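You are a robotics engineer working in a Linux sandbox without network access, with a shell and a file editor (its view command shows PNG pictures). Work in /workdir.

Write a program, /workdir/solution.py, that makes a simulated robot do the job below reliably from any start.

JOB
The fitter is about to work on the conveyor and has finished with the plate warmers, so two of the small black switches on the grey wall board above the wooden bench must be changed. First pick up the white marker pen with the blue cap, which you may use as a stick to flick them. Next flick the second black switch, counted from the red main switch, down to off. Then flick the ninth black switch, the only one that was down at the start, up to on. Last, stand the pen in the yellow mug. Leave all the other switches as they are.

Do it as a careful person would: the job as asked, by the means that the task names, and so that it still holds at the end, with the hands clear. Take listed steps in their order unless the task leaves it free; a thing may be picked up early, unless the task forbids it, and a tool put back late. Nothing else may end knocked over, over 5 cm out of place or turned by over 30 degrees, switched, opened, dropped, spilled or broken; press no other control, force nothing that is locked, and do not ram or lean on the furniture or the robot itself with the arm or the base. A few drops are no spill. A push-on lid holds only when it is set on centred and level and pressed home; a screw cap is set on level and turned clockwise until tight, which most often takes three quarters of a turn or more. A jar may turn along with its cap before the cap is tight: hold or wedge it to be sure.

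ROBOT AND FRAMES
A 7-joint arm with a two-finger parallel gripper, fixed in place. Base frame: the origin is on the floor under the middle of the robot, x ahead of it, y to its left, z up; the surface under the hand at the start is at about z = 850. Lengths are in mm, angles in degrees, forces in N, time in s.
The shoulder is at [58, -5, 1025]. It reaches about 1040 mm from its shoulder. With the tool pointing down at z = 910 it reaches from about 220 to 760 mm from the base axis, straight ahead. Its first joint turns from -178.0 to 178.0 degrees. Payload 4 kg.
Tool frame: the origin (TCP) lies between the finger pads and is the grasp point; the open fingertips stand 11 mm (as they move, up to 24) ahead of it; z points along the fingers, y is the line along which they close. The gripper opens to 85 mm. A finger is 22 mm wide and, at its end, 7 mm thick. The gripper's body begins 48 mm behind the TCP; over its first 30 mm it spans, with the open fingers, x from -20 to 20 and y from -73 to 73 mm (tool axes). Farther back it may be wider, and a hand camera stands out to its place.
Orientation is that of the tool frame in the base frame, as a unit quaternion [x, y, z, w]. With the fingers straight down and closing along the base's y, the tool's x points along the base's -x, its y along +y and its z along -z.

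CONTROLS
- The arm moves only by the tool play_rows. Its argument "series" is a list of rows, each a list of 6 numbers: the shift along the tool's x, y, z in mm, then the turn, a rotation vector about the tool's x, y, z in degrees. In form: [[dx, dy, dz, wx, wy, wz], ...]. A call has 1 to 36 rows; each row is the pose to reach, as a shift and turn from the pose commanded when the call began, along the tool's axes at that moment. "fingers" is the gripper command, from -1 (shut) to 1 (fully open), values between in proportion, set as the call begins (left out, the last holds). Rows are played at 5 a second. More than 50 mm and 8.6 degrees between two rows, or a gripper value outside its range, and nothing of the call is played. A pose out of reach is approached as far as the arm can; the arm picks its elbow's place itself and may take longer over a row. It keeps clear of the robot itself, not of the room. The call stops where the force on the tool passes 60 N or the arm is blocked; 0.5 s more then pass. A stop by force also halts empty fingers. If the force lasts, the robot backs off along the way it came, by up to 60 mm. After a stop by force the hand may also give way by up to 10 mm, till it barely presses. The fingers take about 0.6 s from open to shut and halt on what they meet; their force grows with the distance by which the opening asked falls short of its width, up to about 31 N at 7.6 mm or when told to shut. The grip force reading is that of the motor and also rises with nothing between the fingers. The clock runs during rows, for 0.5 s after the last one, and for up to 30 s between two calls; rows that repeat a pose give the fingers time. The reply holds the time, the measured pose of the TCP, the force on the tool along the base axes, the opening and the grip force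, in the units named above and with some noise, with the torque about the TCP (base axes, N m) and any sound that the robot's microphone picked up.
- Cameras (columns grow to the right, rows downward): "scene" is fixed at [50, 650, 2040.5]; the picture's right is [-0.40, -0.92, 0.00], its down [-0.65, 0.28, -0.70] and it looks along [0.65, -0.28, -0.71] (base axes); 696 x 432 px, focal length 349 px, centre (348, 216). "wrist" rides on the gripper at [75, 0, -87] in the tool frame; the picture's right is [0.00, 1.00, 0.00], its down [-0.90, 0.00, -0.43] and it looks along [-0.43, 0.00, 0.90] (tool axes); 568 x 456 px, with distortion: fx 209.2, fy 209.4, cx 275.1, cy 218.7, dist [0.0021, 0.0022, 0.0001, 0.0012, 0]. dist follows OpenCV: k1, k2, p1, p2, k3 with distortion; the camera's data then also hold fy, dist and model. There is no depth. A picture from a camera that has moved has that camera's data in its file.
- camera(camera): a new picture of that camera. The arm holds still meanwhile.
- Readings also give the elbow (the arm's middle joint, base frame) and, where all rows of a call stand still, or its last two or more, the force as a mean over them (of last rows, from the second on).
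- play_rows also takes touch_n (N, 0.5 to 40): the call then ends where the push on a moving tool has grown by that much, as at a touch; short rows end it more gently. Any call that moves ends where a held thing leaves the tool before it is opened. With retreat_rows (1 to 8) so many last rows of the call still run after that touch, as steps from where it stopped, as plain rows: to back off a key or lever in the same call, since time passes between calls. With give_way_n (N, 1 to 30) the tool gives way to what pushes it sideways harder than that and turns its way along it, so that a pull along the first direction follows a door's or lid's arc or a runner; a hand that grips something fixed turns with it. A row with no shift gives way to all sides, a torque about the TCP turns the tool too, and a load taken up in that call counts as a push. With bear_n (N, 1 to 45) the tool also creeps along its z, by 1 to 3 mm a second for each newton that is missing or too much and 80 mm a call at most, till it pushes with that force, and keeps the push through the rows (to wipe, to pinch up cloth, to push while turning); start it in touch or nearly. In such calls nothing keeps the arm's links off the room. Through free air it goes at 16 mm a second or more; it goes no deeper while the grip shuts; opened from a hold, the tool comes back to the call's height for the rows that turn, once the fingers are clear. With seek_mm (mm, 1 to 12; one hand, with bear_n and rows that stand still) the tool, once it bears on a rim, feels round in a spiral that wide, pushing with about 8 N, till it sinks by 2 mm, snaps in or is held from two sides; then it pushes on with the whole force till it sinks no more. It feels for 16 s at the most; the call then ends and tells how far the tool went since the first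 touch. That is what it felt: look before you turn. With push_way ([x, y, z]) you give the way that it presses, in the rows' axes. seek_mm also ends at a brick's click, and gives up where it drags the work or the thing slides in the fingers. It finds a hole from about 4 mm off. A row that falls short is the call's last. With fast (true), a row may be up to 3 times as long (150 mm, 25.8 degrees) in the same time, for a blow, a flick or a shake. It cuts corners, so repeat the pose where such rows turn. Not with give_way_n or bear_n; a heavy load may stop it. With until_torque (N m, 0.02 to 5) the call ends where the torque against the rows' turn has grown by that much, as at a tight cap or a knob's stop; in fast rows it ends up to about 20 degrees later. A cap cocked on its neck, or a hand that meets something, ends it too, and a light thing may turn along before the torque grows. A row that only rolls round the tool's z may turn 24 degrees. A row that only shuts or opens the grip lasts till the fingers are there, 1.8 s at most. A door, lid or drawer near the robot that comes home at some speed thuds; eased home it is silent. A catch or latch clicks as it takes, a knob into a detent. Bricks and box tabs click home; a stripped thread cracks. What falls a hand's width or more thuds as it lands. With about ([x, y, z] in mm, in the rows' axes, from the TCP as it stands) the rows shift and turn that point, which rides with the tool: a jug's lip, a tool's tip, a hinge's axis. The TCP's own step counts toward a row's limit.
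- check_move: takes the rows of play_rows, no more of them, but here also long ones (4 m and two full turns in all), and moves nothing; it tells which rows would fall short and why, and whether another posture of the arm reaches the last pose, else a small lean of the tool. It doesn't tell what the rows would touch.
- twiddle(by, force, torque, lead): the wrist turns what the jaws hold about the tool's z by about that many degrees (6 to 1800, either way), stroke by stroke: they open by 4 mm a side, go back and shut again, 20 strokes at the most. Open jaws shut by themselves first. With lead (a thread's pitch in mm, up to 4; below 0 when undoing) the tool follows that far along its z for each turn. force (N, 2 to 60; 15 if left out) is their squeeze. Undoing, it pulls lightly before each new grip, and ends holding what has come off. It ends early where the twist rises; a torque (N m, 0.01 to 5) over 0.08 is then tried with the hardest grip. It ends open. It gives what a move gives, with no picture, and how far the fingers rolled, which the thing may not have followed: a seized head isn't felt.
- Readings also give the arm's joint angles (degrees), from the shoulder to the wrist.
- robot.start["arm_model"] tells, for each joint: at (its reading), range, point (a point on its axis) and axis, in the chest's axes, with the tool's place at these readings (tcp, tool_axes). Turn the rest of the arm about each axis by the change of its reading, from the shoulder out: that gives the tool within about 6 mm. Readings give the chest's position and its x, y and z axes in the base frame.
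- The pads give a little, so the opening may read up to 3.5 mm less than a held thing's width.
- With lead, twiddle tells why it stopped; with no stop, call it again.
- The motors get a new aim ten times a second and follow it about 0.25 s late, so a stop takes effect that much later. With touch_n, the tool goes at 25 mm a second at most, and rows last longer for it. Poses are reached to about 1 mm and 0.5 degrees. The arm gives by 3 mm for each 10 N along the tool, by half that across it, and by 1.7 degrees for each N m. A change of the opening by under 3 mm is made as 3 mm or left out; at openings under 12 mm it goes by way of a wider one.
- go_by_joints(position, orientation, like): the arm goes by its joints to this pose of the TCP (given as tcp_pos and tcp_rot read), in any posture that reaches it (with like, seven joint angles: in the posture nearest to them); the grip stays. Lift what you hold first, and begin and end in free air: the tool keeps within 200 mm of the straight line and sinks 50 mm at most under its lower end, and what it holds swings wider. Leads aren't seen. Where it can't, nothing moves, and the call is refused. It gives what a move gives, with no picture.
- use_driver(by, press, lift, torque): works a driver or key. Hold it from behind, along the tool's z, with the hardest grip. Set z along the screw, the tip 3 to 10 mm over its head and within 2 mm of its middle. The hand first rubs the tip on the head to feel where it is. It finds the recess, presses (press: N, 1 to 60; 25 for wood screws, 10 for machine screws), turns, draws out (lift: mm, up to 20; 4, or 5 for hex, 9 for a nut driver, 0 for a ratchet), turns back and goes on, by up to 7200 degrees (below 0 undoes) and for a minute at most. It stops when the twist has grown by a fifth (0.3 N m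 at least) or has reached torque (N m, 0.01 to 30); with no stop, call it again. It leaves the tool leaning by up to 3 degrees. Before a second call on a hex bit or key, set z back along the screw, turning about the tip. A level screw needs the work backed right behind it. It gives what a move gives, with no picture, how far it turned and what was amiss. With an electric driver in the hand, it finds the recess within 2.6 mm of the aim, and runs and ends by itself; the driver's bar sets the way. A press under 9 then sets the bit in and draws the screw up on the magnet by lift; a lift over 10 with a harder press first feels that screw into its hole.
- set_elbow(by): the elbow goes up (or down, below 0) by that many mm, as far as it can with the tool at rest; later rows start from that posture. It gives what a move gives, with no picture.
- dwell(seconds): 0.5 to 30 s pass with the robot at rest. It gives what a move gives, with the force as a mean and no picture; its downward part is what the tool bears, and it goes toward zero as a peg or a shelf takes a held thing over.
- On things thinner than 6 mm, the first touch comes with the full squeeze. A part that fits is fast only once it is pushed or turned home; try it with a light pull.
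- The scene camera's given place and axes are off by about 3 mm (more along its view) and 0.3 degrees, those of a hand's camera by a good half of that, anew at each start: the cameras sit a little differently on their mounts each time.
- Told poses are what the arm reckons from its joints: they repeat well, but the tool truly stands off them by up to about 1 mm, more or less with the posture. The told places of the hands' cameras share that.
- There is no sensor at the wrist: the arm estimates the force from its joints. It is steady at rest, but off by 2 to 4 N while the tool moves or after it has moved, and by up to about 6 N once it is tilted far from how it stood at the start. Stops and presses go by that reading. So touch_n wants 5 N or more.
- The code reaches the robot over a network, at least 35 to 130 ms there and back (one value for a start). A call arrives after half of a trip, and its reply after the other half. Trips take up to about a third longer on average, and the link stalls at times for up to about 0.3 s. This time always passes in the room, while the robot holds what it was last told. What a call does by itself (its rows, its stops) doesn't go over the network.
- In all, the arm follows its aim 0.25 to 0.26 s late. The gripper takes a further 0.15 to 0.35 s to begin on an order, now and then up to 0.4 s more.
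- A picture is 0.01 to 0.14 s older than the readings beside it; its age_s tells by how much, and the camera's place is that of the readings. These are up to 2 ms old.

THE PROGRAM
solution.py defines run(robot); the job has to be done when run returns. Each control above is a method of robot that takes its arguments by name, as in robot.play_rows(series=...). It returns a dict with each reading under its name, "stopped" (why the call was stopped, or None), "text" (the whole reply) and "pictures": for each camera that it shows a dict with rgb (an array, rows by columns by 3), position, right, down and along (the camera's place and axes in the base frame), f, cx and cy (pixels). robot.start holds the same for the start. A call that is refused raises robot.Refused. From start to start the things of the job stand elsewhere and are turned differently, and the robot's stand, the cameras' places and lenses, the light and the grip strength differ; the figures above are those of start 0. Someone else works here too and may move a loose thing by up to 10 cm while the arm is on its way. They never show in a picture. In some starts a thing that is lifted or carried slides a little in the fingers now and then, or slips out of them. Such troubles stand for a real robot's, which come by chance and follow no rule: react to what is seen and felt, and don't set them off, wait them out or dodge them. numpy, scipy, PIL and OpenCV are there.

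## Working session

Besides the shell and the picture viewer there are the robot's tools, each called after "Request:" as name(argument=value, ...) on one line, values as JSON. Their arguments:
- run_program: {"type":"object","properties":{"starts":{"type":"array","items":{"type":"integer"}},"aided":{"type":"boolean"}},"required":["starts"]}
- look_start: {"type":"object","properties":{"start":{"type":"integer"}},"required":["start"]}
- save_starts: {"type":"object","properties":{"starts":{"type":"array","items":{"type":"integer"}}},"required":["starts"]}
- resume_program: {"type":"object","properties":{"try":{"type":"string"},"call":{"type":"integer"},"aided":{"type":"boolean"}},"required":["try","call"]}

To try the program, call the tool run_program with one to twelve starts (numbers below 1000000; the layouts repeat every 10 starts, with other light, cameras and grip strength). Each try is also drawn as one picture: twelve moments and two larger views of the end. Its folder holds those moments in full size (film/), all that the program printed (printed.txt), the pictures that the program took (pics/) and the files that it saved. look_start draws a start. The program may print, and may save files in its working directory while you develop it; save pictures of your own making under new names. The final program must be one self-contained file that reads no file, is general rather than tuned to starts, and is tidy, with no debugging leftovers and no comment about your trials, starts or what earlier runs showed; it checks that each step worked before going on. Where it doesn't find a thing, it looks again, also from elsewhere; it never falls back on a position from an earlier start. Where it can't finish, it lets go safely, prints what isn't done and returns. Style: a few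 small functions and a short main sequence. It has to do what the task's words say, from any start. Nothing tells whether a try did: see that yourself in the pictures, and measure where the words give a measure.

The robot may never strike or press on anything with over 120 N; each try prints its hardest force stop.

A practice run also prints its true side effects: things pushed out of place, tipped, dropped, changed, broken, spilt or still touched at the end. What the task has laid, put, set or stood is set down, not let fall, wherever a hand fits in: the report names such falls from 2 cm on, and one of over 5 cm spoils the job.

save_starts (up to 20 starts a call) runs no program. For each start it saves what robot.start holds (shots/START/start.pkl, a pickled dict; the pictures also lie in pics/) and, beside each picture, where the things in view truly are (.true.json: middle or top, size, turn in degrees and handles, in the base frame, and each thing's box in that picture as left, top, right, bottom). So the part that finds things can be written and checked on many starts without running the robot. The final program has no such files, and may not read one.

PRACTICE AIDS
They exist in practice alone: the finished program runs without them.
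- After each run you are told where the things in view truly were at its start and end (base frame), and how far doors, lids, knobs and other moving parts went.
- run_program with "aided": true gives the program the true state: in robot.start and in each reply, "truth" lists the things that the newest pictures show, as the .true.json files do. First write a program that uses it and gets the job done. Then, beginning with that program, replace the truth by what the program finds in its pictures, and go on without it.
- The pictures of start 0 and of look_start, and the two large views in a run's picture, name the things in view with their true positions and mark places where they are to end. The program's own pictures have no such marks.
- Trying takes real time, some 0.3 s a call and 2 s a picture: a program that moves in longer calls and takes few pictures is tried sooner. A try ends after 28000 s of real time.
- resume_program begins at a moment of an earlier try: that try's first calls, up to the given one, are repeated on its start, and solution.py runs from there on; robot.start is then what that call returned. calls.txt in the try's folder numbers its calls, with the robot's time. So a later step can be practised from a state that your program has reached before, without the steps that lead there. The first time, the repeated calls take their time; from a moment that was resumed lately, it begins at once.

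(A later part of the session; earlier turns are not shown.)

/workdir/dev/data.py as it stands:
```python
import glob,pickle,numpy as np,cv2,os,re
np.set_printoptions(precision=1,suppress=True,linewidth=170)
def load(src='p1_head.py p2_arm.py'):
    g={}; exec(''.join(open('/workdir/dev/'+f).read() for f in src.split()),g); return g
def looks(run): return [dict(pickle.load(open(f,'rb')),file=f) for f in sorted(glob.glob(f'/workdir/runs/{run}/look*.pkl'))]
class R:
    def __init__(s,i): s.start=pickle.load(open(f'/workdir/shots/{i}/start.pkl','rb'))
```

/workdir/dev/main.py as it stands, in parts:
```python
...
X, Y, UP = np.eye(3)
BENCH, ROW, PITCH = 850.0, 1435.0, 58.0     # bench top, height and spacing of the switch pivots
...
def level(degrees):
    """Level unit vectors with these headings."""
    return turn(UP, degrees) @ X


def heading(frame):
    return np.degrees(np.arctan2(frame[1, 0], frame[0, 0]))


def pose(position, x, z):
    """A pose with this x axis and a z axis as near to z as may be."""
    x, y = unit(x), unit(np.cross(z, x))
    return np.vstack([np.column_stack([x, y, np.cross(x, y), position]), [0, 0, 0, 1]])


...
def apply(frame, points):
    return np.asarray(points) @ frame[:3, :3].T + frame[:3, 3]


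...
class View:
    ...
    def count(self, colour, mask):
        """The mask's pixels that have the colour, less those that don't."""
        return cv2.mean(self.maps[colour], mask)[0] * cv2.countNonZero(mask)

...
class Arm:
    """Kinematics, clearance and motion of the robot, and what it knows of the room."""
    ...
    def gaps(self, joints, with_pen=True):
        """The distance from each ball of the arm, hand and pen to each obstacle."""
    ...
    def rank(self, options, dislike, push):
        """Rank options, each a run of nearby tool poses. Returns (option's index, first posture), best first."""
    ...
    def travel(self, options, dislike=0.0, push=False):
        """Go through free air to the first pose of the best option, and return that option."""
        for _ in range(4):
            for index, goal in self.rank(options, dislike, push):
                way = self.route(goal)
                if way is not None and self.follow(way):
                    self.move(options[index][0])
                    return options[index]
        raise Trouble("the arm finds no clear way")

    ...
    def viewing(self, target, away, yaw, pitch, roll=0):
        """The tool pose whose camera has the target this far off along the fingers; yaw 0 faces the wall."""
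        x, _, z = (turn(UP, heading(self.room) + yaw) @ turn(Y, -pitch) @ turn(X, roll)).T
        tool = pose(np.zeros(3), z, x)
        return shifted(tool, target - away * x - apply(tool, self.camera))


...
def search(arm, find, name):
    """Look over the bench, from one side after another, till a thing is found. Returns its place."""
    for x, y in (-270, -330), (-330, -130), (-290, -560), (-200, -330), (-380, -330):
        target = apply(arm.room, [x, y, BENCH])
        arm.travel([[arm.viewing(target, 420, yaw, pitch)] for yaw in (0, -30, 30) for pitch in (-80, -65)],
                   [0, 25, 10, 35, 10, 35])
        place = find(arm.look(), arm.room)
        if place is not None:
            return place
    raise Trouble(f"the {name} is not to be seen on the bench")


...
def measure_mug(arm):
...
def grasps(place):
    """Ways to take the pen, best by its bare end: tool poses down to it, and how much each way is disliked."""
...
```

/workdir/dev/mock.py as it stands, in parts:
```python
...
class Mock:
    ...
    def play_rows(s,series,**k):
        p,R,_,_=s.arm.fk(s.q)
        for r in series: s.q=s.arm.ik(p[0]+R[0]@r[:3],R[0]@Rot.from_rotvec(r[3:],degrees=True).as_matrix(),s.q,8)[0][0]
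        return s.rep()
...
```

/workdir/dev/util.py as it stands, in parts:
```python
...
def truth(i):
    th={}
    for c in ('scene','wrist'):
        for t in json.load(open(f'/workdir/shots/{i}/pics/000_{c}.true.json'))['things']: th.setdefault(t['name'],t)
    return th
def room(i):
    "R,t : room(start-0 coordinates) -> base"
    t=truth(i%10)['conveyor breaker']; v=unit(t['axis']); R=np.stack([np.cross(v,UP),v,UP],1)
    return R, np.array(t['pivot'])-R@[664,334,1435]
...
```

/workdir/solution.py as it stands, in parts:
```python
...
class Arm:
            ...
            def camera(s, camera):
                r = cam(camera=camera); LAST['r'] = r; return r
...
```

View /workdir/dev/m3.png

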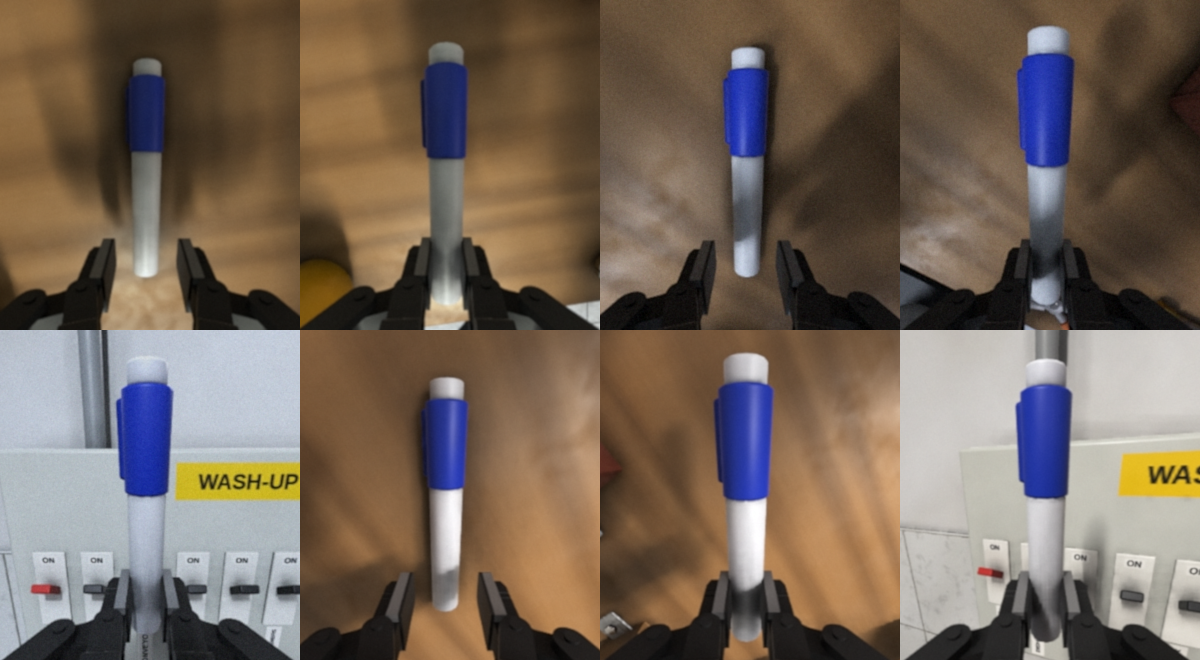

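```bash
cd /workdir/dev; sed -n 27,33p ../runs/012_start9/calls.txt; cat > /tmp/exp.py <<'E'

def run(robot):
    arm = Arm(robot) if False else None
    def show(tag):
        r = robot.camera(camera="wrist")
        R = Rotation.from_quat(r["tcp_rot"]).as_matrix()
        t = [x for x in r["truth"] if "pen" in x["name"]]
        print(tag, round(r["t"], 1), r["tcp_pos"], r["width"], "down in tool", (-R[2]).round(2), [((np.array(x["centre"]) - r["tcp_pos"]) @ R).round(1) for x in t])
        return R, r
    R, r = show("start")
    for k in range(14):
        d = R.T @ np.array([0, 0, 40.0 if k % 4 < 2 else -40.0])
        o = robot.play_rows(series=[[*(d * f), 0, 0, 0] for f in (0.25, 0.5, 0.75, 1)])
        R, r = show(str(o["stopped"])[:30])
        if r["width"] < 10: break
E
cat main.py /tmp/exp.py > ../solution.py
```

```text
27 39.9 s play_rows
28 40.0 s camera
29 44.2 s go_by_joints
30 46.5 s go_by_joints
31 48.9 s play_rows
32 51.5 s go_by_joints
33 53.3 s go_by_joints
```

Request:
resume_program(try="012_start9", call=29, aided=true)

```text
start 9: the program crashed; ended at 44 s after 1 calls; force stops 0; side effects: marker is still touched; picture: runs/013_start9/film.png
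truly, at the start (base frame, mm): marker pen middle [394.0, -229.0, 859.0], turned -56.0 degrees; conveyor breaker middle [696.0, -294.0, 1443.0], turned to 60.0 degrees (shut 0.0, open 60.0); warmers breaker middle [409.0, -581.0, 1427.0], turned to -0.0 degrees (shut 0.0, open 60.0); mug middle [420.0, -21.0, 896.0], turned 133.0 degrees; standpipe middle [548.0, -131.0, 985.0], turned -45.0 degrees; standpipe middle [601.0, -78.0, 985.0], turned -45.0 degrees; standpipe middle [654.0, -25.0, 985.0], turned -45.0 degrees; standpipe middle [707.0, 28.0, 985.0], turned -45.0 degrees; hot tap middle [667.0, -250.0, 936.0], turned -135.0 degrees; cold tap middle [589.0, -328.0, 936.0], turned -135.0 degrees
truly, at the end (base frame, mm): marker pen middle [413.0, -341.0, 1089.0], turned -52.0 degrees; conveyor breaker middle [696.0, -294.0, 1443.0], turned to 60.0 degrees (shut 0.0, open 60.0); warmers breaker middle [409.0, -581.0, 1427.0], turned to -0.0 degrees (shut 0.0, open 60.0); mug middle [420.0, -21.0, 896.0], turned 133.0 degrees; standpipe middle [548.0, -131.0, 985.0], turned -45.0 degrees; cold tap middle [589.0, -328.0, 936.0], turned -135.0 degrees; test pump lever middle [288.0, -603.0, 1160.0], turned to -0.0 degrees (shut 0.0, open 30.0); standpipe middle [601.0, -78.0, 985.0], turned -45.0 degrees; hot tap middle [667.0, -250.0, 936.0], turned -135.0 degrees; water pump pliers middle [114.0, -325.0, 858.0], turned 40.0 degrees; standpipe middle [654.0, -25.0, 985.0], turned -45.0 degrees; cold tap middle [745.0, -172.0, 936.0], turned -135.0 degrees; test pump bleed switch middle [155.0, -607.0, 900.0], turned to -0.0 degrees (shut 0.0, open 90.0); top small parts chest drawer middle [352.0, -253.0, 657.0], slid to 0.0 (shut 0.0, open 315.0)
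truly, parts that move: conveyor breaker turns from 0 (shut) to 60 (open) degrees: 60 at the start, 60 to 60 on the way, 60 at the end; warmers breaker turns from 0 (shut) to 60 (open) degrees: -0 at the start, -0 to -0 on the way, -0 at the end; dishwasher breaker turns from 0 (shut) to 60 (open) degrees: 60 at the start, 60 to 60 on the way, 60 at the end; main breaker turns from 0 (shut) to 60 (open) degrees: 60 at the start, 60 to 60 on the way, 60 at the end; test pump lever turns from 0 (shut) to 30 (open) degrees: -0 at the start, -0 to -0 on the way, -0 at the end; top small parts chest drawer slides from 0 (shut) to 315 (open) mm: 0 at the start, 0 to 0 on the way, 0 at the end; top fittings chest drawer slides from 0 (shut) to 315 (open) mm: 0 at the start, 0 to 0 on the way, 0 at the end; second small parts chest drawer slides from 0 (shut) to 315 (open) mm: 0 at the start, 0 to 0 on the way, 0 at the end
Traceback (most recent call last):
  File "solution.py", line 800, in run
    R, r = show("start")
           ~~~~^^^^^^^^^
  File "solution.py", line 796, in show
    R = Rotation.from_quat(r["tcp_rot"]).as_matrix()
                           ~^^^^^^^^^^^
KeyError: 'tcp_rot'
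```

```bash
cd /workdir/dev; cat > /tmp/exp.py <<'E'

def run(robot):
    def show(tag, r):
        c = robot.camera(camera="wrist")
        R = Rotation.from_quat(r["tcp_rot"]).as_matrix()
        t = [x for x in c["truth"] if "pen" in x["name"]]
        print(tag, round(r["t"], 1), r["tcp_pos"], r["width"], "down", (-R[2]).round(2), [((np.array(x["centre"]) - r["tcp_pos"]) @ R).round(1).tolist() for x in t])
        return R
    R = show("start", robot.start)
    for k in range(16):
        d = R.T @ np.array([0, 0, 60.0 if k % 4 < 2 else -60.0])
        o = robot.play_rows(series=[[*(d * f), 0, 0, 0] for f in (0.25, 0.5, 0.75, 1)])
        R = show(str(o["stopped"])[:30], o)
        if o["width"] < 10: break
E
cat main.py /tmp/exp.py > ../solution.py
```

```text
(no output)
```

Request:
resume_program(try="012_start9", call=29, aided=true)

```text
start 9: the program ran to its end; ended at 69 s after 33 calls; force stops 0; side effects: marker is still touched; picture: runs/014_start9/film.png
truly, at the start (base frame, mm): marker pen middle [394.0, -229.0, 859.0], turned -56.0 degrees; conveyor breaker middle [696.0, -294.0, 1443.0], turned to 60.0 degrees (shut 0.0, open 60.0); warmers breaker middle [409.0, -581.0, 1427.0], turned to -0.0 degrees (shut 0.0, open 60.0); mug middle [420.0, -21.0, 896.0], turned 133.0 degrees; standpipe middle [548.0, -131.0, 985.0], turned -45.0 degrees; standpipe middle [601.0, -78.0, 985.0], turned -45.0 degrees; standpipe middle [654.0, -25.0, 985.0], turned -45.0 degrees; standpipe middle [707.0, 28.0, 985.0], turned -45.0 degrees; hot tap middle [667.0, -250.0, 936.0], turned -135.0 degrees; cold tap middle [589.0, -328.0, 936.0], turned -135.0 degrees
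truly, at the end (base frame, mm): marker pen middle [413.0, -341.0, 1087.0], turned -53.0 degrees; conveyor breaker middle [696.0, -294.0, 1443.0], turned to 60.0 degrees (shut 0.0, open 60.0); warmers breaker middle [409.0, -581.0, 1427.0], turned to -0.0 degrees (shut 0.0, open 60.0); mug middle [420.0, -21.0, 896.0], turned 133.0 degrees; standpipe middle [548.0, -131.0, 985.0], turned -45.0 degrees; cold tap middle [589.0, -328.0, 936.0], turned -135.0 degrees; test pump lever middle [288.0, -603.0, 1160.0], turned to -0.0 degrees (shut 0.0, open 30.0); standpipe middle [601.0, -78.0, 985.0], turned -45.0 degrees; hot tap middle [667.0, -250.0, 936.0], turned -135.0 degrees; water pump pliers middle [114.0, -325.0, 858.0], turned 40.0 degrees; standpipe middle [654.0, -25.0, 985.0], turned -45.0 degrees; cold tap middle [745.0, -172.0, 936.0], turned -135.0 degrees; test pump bleed switch middle [155.0, -607.0, 900.0], turned to -0.0 degrees (shut 0.0, open 90.0); top small parts chest drawer middle [352.0, -253.0, 657.0], slid to 0.0 (shut 0.0, open 315.0)
truly, parts that move: conveyor breaker turns from 0 (shut) to 60 (open) degrees: 60 at the start, 60 to 60 on the way, 60 at the end; warmers breaker turns from 0 (shut) to 60 (open) degrees: -0 at the start, -0 to -0 on the way, -0 at the end; test pump lever turns from 0 (shut) to 30 (open) degrees: -0 at the start, -0 to -0 on the way, -0 at the end; top small parts chest drawer slides from 0 (shut) to 315 (open) mm: 0 at the start, 0 to 0 on the way, 0 at the end; test pump bleed switch turns from 0 (shut) to 90 (open) degrees: -0 at the start, -0 to -0 on the way, -0 at the end; dishwasher breaker turns from 0 (shut) to 60 (open) degrees: 60 at the start, 60 to 60 on the way, 60 at the end
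start 44.2 [389.1, -303.6, 1084.9] 17.6 down [-0.61 -0.26  0.74] [[36.6, -2.1, 25.2]]
None 45.7 [388.6, -302.7, 1145.5] 17.6 down [-0.61 -0.26  0.74] [[37.0, -2.3, 26.3]]
None 47.2 [388.4, -302.8, 1204.7] 17.6 down [-0.61 -0.26  0.74] [[37.5, -2.3, 25.7]]
None 48.6 [389.0, -303.3, 1144.7] 17.6 down [-0.61 -0.27  0.74] [[36.3, -2.3, 26.1]]
None 50.3 [389.0, -302.7, 1084.4] 17.6 down [-0.61 -0.26  0.74] [[36.9, -1.9, 26.2]]
None 51.8 [388.6, -302.5, 1145.2] 17.6 down [-0.62 -0.26  0.74] [[37.3, -2.1, 26.3]]
None 53.3 [388.6, -302.7, 1205.0] 17.6 down [-0.61 -0.26  0.74] [[37.3, -2.2, 26.0]]
None 54.7 [389.3, -303.1, 1144.7] 17.6 down [-0.61 -0.27  0.74] [[36.9, -1.7, 25.4]]
None 56.2 [389.1, -302.6, 1084.2] 17.6 down [-0.61 -0.26  0.74] [[36.4, -2.2, 25.5]]
None 57.7 [388.7, -302.9, 1145.0] 17.6 down [-0.61 -0.26  0.74] [[37.1, -2.2, 25.8]]
None 59.2 [388.7, -302.7, 1204.5] 17.6 down [-0.61 -0.26  0.74] [[36.4, -2.7, 25.7]]
None 60.8 [389.3, -302.8, 1144.2] 17.6 down [-0.61 -0.27  0.74] [[36.7, -1.7, 26.0]]
None 62.3 [388.9, -303.2, 1084.2] 17.6 down [-0.61 -0.26  0.74] [[36.7, -2.3, 25.7]]
None 63.7 [389.0, -302.8, 1144.7] 17.6 down [-0.61 -0.26  0.74] [[36.6, -2.1, 26.4]]
None 65.4 [389.6, -302.3, 1204.5] 17.6 down [-0.61 -0.26  0.74] [[36.7, -2.6, 25.9]]
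None 67.1 [389.1, -303.1, 1144.4] 17.6 down [-0.61 -0.26  0.74] [[36.6, -2.1, 25.9]]
None 68.5 [389.1, -303.2, 1084.2] 17.6 down [-0.61 -0.26  0.74] [[36.6, -2.1, 25.7]]
```

```bash
cd /workdir/dev; python3 - <<'E'
s=open('main.py').read()
def rep(a,b):
    global s
    assert s.count(a)==1,a
    s=s.replace(a,b)
rep("(-270, -330), (-330, -130), (-290, -560), (-200, -330), (-380, -330):","(-270, -330), (-40, -350), (-300, -60), (-270, -580), (-100, -200), (-380, -330):")
rep('''    for _ in range(4):
        measure_mug(arm)
        tip = apply''','''    for attempt in range(4):
        if attempt:
            measure_mug(arm)
        tip = apply''')
open('main.py','w').write(s)
E
grep -n "def room_true" -A12 t_all.py; nproc
```

```text
5:def room_true(i):
6-    Rr,t=util.room(i); return pose(Rr@[664,450,0]+t,Rr[:,0],UP)
7-def tr(l,name): return next((t for t in l['truth'] if t['name']==name),None)
8-def view(l,w):
9-    hid=[apply(l['tool'],HAND_OUTLINE)]
10-    if l['pen'] is not None: hid.append(apply(l['tool']@l['pen'],cylinder(X,-PEN_HALF-3,PEN_HALF+3,13)))
11-    return View(l['pic'],w,hid)
12-if __name__=='__main__':
13-  for i in range(1,11):
14-    L=looks('007_start2' if i==2 else f'008_start{i}'); w=white_of(R(i).start['pictures']['wrist']); T=room_true(i); m=util.truth(i%10)['mug']; mug=np.r_[np.array(m['centre'][:2])-17*level(m['yaw'])[:2],m['yaw']]
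15-    out=[]
16-    for k,l in enumerate(L):
17-        v=view(l,w)
2
```

```bash
cd /workdir/dev; cat > t_reach.py <<'E'
from data import *
import util,sys,time
g=load('main.py'); globals().update(g)
def room_true(i):
    Rr,t=util.room(i); return pose(Rr@[664,450,0]+t,Rr[:,0],UP)
def mk(i):
    arm=Arm(R(i)); arm.room=room_true(i); m=util.truth(i%10)['mug']; arm.mug=np.r_[np.array(m['centre'][:2])-17*level(m['yaw'])[:2],m['yaw']]
    return arm
if __name__=='__main__':
  for i in range(10):
    arm=mk(i); out=[]
    for x,y in (-270, -330), (-40, -350), (-300, -60), (-270, -580), (-100, -200), (-380, -330):
        target=apply(arm.room,[x,y,BENCH])
        r=arm.rank([[arm.viewing(target, 420, yaw, pitch)] for yaw in (0, -30, 30) for pitch in (-80, -65)],[0, 25, 10, 35, 10, 35],False)
        out.append((len(r),int(r[0][0]),int(arm.gaps(r[0][1][None]).min())) if r else None)
    o2=[]
    for x,y,h in (33,-407,103),(-60,-350,0),(-60,-350,90),(30,-350,45),(-190,-200,90),(-190,-500,90),(-290,0,90),(-400,100,0),(-260,-700,90),(-350,-520,90):
        p=np.r_[apply(arm.room,[x,y,0])[:2],h+heading(arm.room)]
        o2.append(len(arm.rank(*grasps(p),False)))
    print(i,apply(np.linalg.inv(arm.room),[0,0,0])[:2],out,o2)
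E
time python3 t_reach.py
```

```text
0 [-664. -450.] [(8, 4, 30), (8, 0, 35), (8, 4, 30), (8, 0, 22), (8, 4, 36), (8, 4, 17)] [0, 0, 0, 0, 0, 0, 0, 8, 8, 0]
1 [-714. -450.] [(8, 0, 34), (8, 0, 31), (8, 0, 29), (8, 2, 34), (8, 0, 30), (8, 4, 23)] [0, 0, 0, 0, 0, 0, 0, 8, 8, 0]
2 [-664. -550.] [(8, 0, 28), (8, 0, 28), (8, 4, 35), (8, 0, 18), (8, 0, 25), (8, 0, 27)] [0, 0, 0, 0, 0, 0, 0, 8, 8, 0]
3 [-764. -350.] [(8, 0, 31), (8, 0, 25), (8, 0, 35), (8, 0, 37), (8, 0, 30), (8, 0, 26)] [0, 0, 0, 0, 0, 0, 0, 8, 8, 0]
4 [-664. -550.] [(8, 0, 32), (8, 0, 31), (8, 4, 30), (8, 0, 27), (8, 0, 26), (8, 5, 15)] [0, 0, 0, 0, 0, 0, 0, 8, 8, 0]
5 [-764. -350.] [(8, 0, 31), (8, 0, 25), (8, 0, 36), (8, 0, 37), (8, 0, 30), (8, 0, 26)] [0, 0, 0, 0, 0, 0, 0, 8, 8, 0]
6 [-764. -400.] [(8, 0, 25), (8, 0, 25), (8, 4, 31), (8, 0, 28), (8, 4, 29), (8, 4, 29)] [0, 0, 0, 0, 0, 0, 0, 8, 8, 0]
7 [-714. -400.] [(8, 0, 31), (8, 0, 32), (8, 0, 24), (8, 0, 27), (8, 4, 34), (8, 4, 23)] [0, 0, 0, 0, 0, 0, 0, 8, 8, 0]
8 [-764. -350.] [(8, 0, 36), (8, 0, 25), (8, 0, 28), (8, 0, 37), (8, 0, 30), (8, 4, 30)] [0, 0, 0, 0, 0, 0, 0, 8, 8, 0]
9 [-714.2 -400.3] [(8, 2, 31), (8, 0, 30), (8, 0, 36), (8, 2, 34), (8, 0, 33), (8, 2, 30)] [0, 0, 0, 0, 0, 0, 0, 8, 8, 0]
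real	0m19.067s
user	0m18.136s
sys	0m1.052s
```

```bash
cd /workdir/dev; cat main.py wrap.py > ../solution.py
```

```text
(no output)
```

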